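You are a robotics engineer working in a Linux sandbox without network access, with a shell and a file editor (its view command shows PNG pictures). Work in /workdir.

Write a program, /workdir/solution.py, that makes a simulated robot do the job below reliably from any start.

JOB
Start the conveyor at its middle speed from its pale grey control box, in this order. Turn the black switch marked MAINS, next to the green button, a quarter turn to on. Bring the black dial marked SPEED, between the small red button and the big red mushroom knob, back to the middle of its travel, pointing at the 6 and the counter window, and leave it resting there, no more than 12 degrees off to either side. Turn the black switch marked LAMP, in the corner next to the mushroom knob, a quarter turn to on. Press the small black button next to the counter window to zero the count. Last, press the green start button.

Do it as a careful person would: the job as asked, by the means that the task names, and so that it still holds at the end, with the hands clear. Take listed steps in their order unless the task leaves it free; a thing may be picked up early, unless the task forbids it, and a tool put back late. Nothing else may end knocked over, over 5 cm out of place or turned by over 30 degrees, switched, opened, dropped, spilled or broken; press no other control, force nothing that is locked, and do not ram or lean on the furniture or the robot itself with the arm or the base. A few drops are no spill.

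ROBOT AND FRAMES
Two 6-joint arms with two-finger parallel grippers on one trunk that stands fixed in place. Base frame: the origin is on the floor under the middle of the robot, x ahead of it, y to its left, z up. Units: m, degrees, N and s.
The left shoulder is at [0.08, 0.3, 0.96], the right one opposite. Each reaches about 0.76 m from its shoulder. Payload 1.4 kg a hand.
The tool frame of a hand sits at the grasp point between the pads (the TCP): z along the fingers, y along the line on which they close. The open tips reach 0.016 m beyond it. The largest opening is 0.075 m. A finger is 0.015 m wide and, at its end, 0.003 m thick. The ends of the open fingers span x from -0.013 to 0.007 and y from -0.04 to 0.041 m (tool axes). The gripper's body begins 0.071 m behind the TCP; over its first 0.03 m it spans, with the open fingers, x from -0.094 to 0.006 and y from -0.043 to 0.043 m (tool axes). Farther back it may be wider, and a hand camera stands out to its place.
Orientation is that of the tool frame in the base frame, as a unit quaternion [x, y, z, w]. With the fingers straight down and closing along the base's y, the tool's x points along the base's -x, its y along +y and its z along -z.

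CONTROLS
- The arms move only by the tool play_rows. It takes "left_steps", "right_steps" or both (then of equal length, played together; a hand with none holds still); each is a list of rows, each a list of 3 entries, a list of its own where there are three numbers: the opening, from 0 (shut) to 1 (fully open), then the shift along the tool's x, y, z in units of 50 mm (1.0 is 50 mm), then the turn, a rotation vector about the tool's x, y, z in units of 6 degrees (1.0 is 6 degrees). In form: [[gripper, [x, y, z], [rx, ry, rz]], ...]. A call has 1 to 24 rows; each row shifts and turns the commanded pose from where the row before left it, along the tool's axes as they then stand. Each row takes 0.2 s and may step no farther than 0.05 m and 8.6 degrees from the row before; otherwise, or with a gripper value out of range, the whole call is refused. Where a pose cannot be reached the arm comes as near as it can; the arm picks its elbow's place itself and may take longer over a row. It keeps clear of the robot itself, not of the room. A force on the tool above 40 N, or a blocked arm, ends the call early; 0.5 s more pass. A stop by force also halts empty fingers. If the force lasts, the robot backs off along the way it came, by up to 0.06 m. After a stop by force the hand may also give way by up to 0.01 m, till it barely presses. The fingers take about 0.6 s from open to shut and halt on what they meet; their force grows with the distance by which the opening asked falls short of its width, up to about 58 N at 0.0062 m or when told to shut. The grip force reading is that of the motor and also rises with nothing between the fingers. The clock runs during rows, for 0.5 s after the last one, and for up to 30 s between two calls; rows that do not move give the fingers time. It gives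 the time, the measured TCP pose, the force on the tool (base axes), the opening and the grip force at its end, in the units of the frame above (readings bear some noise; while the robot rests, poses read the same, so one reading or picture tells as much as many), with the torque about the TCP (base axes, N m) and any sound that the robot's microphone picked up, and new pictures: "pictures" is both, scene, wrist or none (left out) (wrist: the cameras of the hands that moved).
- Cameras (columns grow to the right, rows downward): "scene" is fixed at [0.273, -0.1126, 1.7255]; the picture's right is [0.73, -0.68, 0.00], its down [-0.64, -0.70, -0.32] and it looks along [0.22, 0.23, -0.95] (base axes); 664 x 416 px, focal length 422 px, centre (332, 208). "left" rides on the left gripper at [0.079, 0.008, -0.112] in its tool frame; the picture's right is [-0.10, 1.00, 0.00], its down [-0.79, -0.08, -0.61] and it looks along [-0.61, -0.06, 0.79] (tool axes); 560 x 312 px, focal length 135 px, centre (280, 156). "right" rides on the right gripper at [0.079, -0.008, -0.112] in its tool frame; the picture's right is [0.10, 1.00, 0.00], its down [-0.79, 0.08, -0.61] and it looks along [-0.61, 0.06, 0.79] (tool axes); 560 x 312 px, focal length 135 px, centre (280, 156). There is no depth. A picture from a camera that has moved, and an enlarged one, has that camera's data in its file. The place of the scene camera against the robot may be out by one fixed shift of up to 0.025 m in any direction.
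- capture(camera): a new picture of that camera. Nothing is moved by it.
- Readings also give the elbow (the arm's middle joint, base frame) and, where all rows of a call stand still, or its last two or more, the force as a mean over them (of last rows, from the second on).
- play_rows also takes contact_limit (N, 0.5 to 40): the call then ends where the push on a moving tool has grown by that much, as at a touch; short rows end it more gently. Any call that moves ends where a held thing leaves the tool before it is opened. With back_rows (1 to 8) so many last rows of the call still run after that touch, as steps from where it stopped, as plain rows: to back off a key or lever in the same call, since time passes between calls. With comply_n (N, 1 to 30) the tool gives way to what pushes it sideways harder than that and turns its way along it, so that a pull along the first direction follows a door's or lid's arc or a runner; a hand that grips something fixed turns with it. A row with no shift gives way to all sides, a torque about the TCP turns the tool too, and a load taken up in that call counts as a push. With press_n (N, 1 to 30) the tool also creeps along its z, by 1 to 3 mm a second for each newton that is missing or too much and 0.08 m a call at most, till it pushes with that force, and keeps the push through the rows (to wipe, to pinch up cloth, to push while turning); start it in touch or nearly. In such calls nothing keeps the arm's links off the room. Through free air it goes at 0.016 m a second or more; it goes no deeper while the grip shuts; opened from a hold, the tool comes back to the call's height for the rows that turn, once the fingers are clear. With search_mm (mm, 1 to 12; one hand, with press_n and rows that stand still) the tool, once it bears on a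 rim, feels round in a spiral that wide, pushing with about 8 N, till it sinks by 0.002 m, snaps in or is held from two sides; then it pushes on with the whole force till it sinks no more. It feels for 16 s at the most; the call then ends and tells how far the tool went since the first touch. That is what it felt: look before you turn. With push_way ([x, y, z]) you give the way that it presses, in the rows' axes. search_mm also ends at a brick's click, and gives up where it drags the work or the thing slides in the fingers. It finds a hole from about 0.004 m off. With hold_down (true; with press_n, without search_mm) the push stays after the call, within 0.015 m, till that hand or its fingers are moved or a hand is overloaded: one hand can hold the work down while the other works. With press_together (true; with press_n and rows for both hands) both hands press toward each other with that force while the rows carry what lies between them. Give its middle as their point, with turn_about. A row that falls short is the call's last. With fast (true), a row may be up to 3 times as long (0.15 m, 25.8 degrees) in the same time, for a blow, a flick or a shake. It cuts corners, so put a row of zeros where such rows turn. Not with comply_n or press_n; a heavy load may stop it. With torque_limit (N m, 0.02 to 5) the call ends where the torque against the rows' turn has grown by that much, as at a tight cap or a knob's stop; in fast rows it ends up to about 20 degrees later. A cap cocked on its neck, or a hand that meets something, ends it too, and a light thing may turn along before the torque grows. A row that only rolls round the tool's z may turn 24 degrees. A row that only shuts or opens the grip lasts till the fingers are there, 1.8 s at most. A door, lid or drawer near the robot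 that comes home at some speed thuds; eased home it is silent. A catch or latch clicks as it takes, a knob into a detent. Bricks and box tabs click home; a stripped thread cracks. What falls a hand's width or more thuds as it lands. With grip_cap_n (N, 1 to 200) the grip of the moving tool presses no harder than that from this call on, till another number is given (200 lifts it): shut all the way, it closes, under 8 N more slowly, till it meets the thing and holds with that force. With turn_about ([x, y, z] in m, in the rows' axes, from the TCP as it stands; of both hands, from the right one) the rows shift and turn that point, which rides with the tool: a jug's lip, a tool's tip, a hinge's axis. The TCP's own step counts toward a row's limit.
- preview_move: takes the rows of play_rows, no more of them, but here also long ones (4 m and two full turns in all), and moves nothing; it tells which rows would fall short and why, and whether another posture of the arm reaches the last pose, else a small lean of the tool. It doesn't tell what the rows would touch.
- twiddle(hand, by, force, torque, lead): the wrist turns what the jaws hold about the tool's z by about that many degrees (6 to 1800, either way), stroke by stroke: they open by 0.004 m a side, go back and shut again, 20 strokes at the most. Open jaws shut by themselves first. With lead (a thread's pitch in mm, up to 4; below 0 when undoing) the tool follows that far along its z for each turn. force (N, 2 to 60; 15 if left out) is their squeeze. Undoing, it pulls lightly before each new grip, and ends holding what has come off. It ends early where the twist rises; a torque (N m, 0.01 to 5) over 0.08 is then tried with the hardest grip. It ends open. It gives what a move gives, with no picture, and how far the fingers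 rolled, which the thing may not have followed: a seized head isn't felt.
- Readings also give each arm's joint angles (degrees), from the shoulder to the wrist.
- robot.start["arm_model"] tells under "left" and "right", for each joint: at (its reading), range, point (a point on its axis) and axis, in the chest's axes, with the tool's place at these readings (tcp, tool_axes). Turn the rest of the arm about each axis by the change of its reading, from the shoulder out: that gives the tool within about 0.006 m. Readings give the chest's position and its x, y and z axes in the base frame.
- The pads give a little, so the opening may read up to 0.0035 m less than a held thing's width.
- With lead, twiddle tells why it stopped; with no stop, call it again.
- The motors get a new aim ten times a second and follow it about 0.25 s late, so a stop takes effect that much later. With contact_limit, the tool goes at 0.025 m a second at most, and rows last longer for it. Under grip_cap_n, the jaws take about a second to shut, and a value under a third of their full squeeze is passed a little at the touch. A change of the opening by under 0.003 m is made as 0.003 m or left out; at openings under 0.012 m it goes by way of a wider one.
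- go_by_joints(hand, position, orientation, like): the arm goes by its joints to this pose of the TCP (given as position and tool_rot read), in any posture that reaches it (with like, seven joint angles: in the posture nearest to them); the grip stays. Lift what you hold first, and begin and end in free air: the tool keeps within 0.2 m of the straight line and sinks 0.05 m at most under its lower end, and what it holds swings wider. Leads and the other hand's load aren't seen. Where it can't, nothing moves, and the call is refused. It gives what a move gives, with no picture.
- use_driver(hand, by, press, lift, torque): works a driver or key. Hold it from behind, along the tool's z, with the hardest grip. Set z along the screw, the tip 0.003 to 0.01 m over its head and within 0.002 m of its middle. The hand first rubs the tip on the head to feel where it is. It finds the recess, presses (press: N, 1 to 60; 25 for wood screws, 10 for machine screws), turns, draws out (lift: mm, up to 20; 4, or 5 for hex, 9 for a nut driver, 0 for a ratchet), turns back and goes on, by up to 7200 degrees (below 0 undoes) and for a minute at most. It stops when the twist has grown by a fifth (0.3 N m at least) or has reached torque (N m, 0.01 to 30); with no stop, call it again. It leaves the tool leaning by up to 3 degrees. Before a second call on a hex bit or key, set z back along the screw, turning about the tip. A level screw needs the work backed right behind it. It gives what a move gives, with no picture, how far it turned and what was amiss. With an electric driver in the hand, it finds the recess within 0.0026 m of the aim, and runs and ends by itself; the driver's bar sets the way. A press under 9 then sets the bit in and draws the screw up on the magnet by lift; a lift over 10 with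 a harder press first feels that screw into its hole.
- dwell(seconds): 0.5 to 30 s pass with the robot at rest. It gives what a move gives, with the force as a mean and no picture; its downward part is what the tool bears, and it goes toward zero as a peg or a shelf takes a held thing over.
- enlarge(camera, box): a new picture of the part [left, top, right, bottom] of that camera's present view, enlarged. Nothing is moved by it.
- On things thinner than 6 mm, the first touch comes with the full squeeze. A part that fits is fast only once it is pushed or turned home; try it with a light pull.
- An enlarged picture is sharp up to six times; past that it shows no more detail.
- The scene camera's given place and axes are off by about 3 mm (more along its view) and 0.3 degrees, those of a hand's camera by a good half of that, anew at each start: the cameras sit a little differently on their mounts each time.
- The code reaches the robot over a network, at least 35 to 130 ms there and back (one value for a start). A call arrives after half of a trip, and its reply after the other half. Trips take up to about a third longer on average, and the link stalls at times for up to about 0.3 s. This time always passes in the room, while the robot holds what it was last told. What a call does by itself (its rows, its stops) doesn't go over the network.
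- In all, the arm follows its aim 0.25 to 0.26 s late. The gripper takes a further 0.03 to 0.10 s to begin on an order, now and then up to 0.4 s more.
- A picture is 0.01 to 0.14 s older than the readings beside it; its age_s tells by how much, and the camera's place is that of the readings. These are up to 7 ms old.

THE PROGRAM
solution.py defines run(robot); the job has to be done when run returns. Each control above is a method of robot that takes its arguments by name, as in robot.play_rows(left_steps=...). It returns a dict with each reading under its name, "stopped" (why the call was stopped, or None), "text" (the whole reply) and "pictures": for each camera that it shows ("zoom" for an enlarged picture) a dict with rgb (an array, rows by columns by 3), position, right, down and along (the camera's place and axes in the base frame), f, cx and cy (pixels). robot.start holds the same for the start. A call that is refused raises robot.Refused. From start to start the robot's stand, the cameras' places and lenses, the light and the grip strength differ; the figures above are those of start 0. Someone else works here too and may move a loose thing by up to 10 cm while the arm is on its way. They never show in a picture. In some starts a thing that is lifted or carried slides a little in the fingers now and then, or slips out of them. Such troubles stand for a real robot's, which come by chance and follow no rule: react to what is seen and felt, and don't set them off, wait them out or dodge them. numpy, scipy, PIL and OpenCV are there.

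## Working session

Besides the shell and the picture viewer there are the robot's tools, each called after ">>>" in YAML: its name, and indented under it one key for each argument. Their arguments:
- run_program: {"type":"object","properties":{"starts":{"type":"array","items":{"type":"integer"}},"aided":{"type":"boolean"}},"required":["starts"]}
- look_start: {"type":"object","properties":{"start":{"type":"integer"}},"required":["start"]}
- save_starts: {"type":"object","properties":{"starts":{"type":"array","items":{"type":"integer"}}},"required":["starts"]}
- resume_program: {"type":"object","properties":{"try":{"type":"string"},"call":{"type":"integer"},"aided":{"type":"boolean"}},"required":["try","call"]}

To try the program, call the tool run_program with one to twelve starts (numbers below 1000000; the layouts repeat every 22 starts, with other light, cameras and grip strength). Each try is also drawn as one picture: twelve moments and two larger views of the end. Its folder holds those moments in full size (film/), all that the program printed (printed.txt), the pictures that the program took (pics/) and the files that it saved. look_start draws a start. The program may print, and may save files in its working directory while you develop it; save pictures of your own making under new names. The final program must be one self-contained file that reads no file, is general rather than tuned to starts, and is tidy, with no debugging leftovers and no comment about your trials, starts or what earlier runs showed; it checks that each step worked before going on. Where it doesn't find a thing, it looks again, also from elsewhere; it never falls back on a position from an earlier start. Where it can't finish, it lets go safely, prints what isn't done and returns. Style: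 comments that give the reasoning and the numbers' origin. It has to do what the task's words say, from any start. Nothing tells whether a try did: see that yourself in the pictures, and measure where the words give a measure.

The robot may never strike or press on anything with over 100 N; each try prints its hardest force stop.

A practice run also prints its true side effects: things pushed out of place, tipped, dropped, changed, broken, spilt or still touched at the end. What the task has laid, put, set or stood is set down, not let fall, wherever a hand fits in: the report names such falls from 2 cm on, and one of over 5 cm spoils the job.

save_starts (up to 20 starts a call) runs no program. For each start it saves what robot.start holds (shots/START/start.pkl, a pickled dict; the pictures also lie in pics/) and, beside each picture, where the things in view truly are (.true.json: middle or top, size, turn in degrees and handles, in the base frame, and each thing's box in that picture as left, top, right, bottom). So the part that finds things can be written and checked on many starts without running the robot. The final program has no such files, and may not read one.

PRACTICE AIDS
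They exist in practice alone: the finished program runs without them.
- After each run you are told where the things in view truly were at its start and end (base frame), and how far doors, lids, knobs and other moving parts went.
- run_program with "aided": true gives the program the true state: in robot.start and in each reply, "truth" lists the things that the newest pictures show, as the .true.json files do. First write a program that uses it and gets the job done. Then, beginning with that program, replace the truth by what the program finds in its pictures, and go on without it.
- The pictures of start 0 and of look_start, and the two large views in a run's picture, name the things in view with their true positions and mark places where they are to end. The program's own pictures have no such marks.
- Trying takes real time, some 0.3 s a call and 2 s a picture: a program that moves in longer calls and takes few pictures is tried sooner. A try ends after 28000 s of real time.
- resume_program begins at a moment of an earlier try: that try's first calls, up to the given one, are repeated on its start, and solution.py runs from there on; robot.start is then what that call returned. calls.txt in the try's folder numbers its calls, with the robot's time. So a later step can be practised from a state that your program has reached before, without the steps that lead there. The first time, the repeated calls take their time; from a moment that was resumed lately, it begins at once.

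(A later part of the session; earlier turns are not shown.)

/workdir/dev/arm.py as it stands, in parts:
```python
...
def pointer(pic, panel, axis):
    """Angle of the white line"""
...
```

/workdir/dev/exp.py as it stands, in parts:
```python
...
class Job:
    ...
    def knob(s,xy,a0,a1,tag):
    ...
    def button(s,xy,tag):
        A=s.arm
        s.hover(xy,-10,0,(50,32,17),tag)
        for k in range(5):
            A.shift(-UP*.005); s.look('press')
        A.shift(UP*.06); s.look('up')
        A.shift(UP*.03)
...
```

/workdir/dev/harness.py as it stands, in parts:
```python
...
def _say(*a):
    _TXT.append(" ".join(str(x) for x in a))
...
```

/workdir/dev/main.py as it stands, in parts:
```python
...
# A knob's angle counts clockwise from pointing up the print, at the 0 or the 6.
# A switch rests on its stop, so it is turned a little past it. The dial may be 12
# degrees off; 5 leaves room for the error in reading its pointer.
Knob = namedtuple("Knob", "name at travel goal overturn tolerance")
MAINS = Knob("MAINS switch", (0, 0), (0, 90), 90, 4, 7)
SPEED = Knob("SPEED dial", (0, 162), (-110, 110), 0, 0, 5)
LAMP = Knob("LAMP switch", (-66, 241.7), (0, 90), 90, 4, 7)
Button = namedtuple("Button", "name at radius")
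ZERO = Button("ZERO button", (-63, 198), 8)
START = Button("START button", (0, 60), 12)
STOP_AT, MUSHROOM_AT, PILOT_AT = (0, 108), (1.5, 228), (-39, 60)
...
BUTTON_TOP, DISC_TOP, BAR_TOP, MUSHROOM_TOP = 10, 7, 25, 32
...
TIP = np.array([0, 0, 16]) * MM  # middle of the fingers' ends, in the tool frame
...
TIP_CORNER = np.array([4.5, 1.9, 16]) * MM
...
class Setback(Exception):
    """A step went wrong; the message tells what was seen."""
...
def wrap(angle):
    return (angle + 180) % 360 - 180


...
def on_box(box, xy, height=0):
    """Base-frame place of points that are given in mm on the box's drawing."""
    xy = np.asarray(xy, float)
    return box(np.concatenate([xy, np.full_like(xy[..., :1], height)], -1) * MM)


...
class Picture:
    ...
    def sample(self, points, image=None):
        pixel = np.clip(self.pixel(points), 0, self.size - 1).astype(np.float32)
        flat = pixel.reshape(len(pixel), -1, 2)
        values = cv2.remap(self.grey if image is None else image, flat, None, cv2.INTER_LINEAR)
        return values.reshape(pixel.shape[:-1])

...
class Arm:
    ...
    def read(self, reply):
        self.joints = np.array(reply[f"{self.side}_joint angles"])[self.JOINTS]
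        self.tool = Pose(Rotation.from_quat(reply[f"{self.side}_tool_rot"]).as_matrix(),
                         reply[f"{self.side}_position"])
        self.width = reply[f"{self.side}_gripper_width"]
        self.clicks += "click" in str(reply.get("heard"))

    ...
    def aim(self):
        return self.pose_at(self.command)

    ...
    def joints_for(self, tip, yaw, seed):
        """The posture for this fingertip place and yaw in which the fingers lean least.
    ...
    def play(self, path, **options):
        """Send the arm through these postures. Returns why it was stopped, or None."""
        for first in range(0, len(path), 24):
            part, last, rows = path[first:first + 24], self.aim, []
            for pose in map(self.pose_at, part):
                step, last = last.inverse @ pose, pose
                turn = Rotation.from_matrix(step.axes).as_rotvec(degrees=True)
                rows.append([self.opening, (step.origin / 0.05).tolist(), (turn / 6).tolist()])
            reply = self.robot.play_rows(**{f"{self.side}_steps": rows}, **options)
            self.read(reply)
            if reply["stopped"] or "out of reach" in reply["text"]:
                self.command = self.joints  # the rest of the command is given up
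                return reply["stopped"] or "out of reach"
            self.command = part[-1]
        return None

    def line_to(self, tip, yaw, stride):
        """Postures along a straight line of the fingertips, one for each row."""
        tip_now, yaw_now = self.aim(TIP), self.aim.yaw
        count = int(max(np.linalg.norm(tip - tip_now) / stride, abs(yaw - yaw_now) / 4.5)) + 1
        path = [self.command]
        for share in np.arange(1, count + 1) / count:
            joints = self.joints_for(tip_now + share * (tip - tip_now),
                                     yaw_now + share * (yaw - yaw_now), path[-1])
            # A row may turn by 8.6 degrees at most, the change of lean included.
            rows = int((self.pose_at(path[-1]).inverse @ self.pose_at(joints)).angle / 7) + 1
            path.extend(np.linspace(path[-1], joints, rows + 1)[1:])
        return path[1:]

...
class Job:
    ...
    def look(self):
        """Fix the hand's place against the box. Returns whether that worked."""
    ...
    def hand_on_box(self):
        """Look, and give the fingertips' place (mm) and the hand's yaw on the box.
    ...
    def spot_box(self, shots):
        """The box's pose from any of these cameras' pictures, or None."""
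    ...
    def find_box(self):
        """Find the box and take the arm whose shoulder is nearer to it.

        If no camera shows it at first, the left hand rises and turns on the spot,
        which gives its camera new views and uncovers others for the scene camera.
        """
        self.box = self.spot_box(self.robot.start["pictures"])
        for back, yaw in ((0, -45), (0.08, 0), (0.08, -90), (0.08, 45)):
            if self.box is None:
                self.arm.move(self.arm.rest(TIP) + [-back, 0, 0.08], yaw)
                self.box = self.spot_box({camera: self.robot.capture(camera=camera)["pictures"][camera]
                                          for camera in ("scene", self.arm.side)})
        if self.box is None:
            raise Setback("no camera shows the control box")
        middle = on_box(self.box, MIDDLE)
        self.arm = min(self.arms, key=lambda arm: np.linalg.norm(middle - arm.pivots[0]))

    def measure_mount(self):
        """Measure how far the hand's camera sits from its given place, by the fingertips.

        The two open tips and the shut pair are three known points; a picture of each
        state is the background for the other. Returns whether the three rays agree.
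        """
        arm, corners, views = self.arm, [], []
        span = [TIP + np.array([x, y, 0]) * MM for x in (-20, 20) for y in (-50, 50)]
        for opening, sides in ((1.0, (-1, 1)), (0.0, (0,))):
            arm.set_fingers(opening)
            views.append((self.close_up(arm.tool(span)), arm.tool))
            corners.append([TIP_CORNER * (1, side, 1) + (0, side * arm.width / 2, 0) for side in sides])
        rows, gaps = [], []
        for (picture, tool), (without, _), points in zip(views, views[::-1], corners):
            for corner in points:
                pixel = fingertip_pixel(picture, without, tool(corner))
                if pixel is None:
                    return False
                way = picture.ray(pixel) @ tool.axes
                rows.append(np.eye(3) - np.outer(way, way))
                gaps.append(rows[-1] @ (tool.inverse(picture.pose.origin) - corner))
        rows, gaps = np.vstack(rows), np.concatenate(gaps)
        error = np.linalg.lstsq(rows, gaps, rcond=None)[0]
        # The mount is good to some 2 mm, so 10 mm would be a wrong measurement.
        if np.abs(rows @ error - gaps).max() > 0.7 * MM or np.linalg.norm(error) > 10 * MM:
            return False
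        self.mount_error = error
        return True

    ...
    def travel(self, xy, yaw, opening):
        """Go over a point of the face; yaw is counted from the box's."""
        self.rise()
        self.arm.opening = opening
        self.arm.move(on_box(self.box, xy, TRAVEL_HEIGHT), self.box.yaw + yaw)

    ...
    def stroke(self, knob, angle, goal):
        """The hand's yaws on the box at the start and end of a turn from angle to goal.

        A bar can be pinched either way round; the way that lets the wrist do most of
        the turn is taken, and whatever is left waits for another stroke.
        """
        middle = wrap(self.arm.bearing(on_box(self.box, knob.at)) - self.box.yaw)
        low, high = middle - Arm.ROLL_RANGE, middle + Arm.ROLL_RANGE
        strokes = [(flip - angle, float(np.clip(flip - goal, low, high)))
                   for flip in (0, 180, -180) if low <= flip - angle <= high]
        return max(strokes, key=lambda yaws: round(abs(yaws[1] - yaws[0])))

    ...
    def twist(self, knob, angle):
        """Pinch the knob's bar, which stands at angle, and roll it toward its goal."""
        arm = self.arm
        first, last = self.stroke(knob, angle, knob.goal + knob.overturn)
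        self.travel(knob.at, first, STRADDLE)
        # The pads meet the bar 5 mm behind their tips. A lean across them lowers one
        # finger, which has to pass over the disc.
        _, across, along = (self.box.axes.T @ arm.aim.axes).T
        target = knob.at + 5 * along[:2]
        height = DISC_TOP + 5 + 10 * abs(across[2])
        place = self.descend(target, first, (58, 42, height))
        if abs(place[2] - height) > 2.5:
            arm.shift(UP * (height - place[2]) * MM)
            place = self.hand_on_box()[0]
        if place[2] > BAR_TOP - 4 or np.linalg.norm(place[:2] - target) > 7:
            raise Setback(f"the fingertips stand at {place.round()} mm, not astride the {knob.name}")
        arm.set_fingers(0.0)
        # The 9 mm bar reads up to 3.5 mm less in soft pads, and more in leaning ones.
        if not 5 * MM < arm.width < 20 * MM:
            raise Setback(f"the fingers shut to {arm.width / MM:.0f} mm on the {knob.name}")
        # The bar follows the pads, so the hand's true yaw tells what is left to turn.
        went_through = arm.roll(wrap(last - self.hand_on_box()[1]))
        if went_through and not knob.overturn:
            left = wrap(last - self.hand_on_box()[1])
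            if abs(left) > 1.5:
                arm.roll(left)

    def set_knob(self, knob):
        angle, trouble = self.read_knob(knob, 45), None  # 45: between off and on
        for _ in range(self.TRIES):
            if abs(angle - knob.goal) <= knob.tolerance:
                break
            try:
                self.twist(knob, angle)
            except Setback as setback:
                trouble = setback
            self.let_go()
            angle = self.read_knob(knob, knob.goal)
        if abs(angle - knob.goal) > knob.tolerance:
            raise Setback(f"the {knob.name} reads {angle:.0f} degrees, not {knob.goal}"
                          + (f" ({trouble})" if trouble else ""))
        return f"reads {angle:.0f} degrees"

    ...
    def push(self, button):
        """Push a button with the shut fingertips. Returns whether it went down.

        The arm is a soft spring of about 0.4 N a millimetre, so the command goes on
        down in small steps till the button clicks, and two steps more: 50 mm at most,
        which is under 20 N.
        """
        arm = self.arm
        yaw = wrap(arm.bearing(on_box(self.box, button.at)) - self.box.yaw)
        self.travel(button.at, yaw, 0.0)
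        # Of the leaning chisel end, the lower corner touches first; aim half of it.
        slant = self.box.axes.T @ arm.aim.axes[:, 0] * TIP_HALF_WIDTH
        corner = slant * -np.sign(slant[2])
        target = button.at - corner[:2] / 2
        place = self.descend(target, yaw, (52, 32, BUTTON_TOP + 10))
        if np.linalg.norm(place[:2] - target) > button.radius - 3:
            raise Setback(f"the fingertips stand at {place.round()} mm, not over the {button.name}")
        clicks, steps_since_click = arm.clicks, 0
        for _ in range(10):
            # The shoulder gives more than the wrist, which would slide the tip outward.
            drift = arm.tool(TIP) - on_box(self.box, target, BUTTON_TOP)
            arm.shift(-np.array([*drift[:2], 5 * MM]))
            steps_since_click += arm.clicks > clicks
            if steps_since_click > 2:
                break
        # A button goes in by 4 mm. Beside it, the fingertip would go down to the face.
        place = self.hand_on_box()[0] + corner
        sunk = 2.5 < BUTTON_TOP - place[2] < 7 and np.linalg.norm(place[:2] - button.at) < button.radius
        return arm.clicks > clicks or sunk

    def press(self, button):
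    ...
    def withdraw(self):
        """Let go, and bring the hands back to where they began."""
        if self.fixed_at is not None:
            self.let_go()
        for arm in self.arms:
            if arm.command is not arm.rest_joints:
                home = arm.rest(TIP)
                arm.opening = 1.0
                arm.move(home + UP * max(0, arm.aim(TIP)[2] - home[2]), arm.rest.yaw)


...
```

```bash
cd /workdir && python - <<'EOF'
s=open('dev/main.py').read()
def rep(a,b):
    global s
    assert s.count(a)==1,(s.count(a),a)
    s=s.replace(a,b)
rep('''# A switch rests on its stop, so it is turned a little past it. The dial may be 12
# degrees off; 5 leaves room for the error in reading its pointer.
Knob = namedtuple("Knob", "name at travel goal overturn tolerance")
MAINS = Knob("MAINS switch", (0, 0), (0, 90), 90, 4, 7)
SPEED = Knob("SPEED dial", (0, 162), (-110, 110), 0, 0, 5)
LAMP = Knob("LAMP switch", (-66, 241.7), (0, 90), 90, 4, 7)
''','''# A switch is on at its stop, so the hand turns a little past that and the wrist gives.
Knob = namedtuple("Knob", "name at travel goal overturn")
MAINS = Knob("MAINS switch", (0, 0), (0, 90), 90, 4)
SPEED = Knob("SPEED dial", (0, 162), (-110, 110), 0, 0)
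LAMP = Knob("LAMP switch", (-66, 241.7), (0, 90), 90, 4)
TOLERANCE = 5  # of the 12 degrees allowed; the rest is for errors in reading a pointer
''')
s=s.replace('knob.tolerance','TOLERANCE')
rep('''        tip_now, yaw_now = self.aim(TIP), self.aim.yaw
        count = int(max(np.linalg.norm(tip - tip_now) / stride, abs(yaw - yaw_now) / 4.5)) + 1
''','''        tip_now, yaw_now = self.aim(TIP), self.aim.yaw
        way, turn = tip - tip_now, wrap(yaw) - yaw_now
        count = int(max(np.linalg.norm(way) / stride, abs(turn) / 4.5)) + 1
''')
rep('''            joints = self.joints_for(tip_now + share * (tip - tip_now),
                                     yaw_now + share * (yaw - yaw_now), path[-1])
''','''            joints = self.joints_for(tip_now + share * way, yaw_now + share * turn, path[-1])
''')
rep("for flip in (0, 180, -180) if low","for flip in (0, 180, -180, 360, -360) if low")
rep("self.command = self.joints  # the rest of the command is given up","self.command = self.joints  # a stop resets the command to the measured pose")
rep('''                self.box = self.spot_box({camera: self.robot.capture(camera=camera)["pictures"][camera]
                                          for camera in ("scene", self.arm.side)})
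''','''                self.box = self.spot_box({name: self.robot.capture(camera=name)["pictures"][name]
                                          for name in ("scene", self.arm.side)})
''')
rep('''            corners.append([TIP_CORNER * (1, side, 1) + (0, side * arm.width / 2, 0) for side in sides])
''','''            corner = TIP_CORNER + (0, arm.width / 2, 0)
            corners.append([corner * (1, side, 1) for side in sides])
''')
rep('''        # The mount is good to some 2 mm, so 10 mm would be a wrong measurement.
''','''        # The mount is good to a few millimetres, so 10 would be a wrong measurement.
''')
rep('''            raise Setback(f"the fingertips stand at {place.round()} mm, not astride the {knob.name}")
''','''            raise Setback(f"the fingertips are at {place.round()} mm, not astride the {knob.name}")
''')
rep('''            raise Setback(f"the fingertips stand at {place.round()} mm, not over the {button.name}")
''','''            raise Setback(f"the fingertips are at {place.round()} mm, not over the {button.name}")
''')
rep('''        place = self.hand_on_box()[0] + corner
        sunk = 2.5 < BUTTON_TOP - place[2] < 7 and np.linalg.norm(place[:2] - button.at) < button.radius
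        return arm.clicks > clicks or sunk
''','''        place = self.hand_on_box()[0] + corner
        on_button = np.linalg.norm(place[:2] - button.at) < button.radius
        return arm.clicks > clicks or (on_button and 2.5 < BUTTON_TOP - place[2] < 7)
''')
rep('''            if arm.command is not arm.rest_joints:
''','''            if np.any(arm.command != arm.rest_joints):
''')
open('dev/main.py','w').write(s)
EOF
awk 'length>100{print FILENAME": "FNR": "length}' dev/main.py; python -m pyflakes dev/main.py 2>&1 | head; sed -n '/^def pointer_angle/,/^def fingertip/p' dev/main.py
```

```text
dev/main.py: 318: 101
python3.13: No module named pyflakes
def pointer_angle(picture, box, knob):
    """The angle of the white line on a knob's bar, or None if it isn't plain.

    The line is 2 mm wide and runs from 1.5 to 13.5 mm off the axis. Each angle is
    scored by how much brighter the line is than the brighter of its two flanks,
    allowing it to lie up to 1.5 mm to a side.
    """
    angles = np.arange(knob.travel[0] - 20, knob.travel[1] + 21)
    a = np.radians(angles)[:, None, None, None]
    along = np.concatenate([-np.cos(a), np.sin(a)], -1) * np.linspace(3, 12, 19)[:, None]
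    across = np.concatenate([np.sin(a), np.cos(a)], -1) * np.linspace(-3.75, 3.75, 31)[:, None, None]
    grey = picture.sample(on_box(box, knob.at + along + across, BAR_TOP))
    line = (grey[:, 7:-11] + grey[:, 9:-9] + grey[:, 11:-7]) / 3
    contrast = (line - np.maximum(grey[:, :-18], grey[:, 18:])).mean(-1).max(-1)
    return float(angles[contrast.argmax()]) if contrast.max() > 30 else None


def pilot_is_lit(picture, box):
    """Unlit, the pilot lamp is dark green; lit, it is as bright as the face."""
    ring = np.array([(np.cos(a), np.sin(a)) for a in np.arange(0, 2 * np.pi, 0.5)])
    lamp = np.median(picture.sample(on_box(box, PILOT_AT + 3 * ring, 3)))
    face = np.median(picture.sample(on_box(box, PILOT_AT + 15 * ring)))
    return lamp > 0.8 * face


def fingertip_pixel(picture, without, expected):
```

```bash
cd /workdir && python - <<'EOF'
s=open('dev/main.py').read()
def rep(a,b):
    global s
    assert s.count(a)==1,(s.count(a),a)
    s=s.replace(a,b)
rep('''    along = np.concatenate([-np.cos(a), np.sin(a)], -1) * np.linspace(3, 12, 19)[:, None]
    across = np.concatenate([np.sin(a), np.cos(a)], -1) * np.linspace(-3.75, 3.75, 31)[:, None, None]
    grey = picture.sample(on_box(box, knob.at + along + across, BAR_TOP))
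    line = (grey[:, 7:-11] + grey[:, 9:-9] + grey[:, 11:-7]) / 3
    contrast = (line - np.maximum(grey[:, :-18], grey[:, 18:])).mean(-1).max(-1)
''','''    along, across = np.meshgrid(np.linspace(3, 12, 19), np.linspace(-3.75, 3.75, 31))
    spots = (along[..., None] * np.concatenate([-np.cos(a), np.sin(a)], -1)
             + across[..., None] * np.concatenate([np.sin(a), np.cos(a)], -1))
    grey = picture.sample(on_box(box, knob.at + spots, BAR_TOP))
    # Rows lie 0.25 mm apart: three of them make the line, 2.25 mm from either flank.
    line = (grey[:, 7:-11] + grey[:, 9:-9] + grey[:, 11:-7]) / 3
    contrast = (line - np.maximum(grey[:, :-18], grey[:, 18:])).mean(-1).max(-1)
''')
open('dev/main.py','w').write(s)
EOF
cat > dev/margins.py <<'EOF'

_pa, _pl = pointer_angle, pilot_is_lit
def pointer_angle(picture, box, knob):
    angles = np.arange(knob.travel[0] - 20, knob.travel[1] + 21)
    a = np.radians(angles)[:, None, None, None]
    along, across = np.meshgrid(np.linspace(3, 12, 19), np.linspace(-3.75, 3.75, 31))
    spots = (along[..., None] * np.concatenate([-np.cos(a), np.sin(a)], -1) + across[..., None] * np.concatenate([np.sin(a), np.cos(a)], -1))
    grey = picture.sample(on_box(box, knob.at + spots, BAR_TOP))
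    line = (grey[:, 7:-11] + grey[:, 9:-9] + grey[:, 11:-7]) / 3
    c = (line - np.maximum(grey[:, :-18], grey[:, 18:])).mean(-1).max(-1)
    far = np.abs(angles - angles[c.argmax()]) > 35
    _say("margin pointer", round(float(c.max())), round(float(c[far].max())))
    return _pa(picture, box, knob)
def _ratio(picture, box):
    ring = np.array([(np.cos(a), np.sin(a)) for a in np.arange(0, 2 * np.pi, 0.5)])
    return round(float(np.median(picture.sample(on_box(box, PILOT_AT + 3 * ring, 3))) / np.median(picture.sample(on_box(box, PILOT_AT + 15 * ring)))), 2)
def pilot_is_lit(picture, box):
    _say("margin lit", _ratio(picture, box))
    return _pl(picture, box)
_desc = Job.descend
def _descend(self, xy, yaw, heights):
    if np.linalg.norm(np.subtract(xy, START.at)) < 10 and self.look():
        _say("margin unlit", _ratio(self.picture, self.box))
    return _desc(self, xy, yaw, heights)
Job.descend = _descend
EOF
cat dev/main.py dev/harness.py dev/margins.py > solution.py; python -c "import solution"
```

```text
(no output)
```

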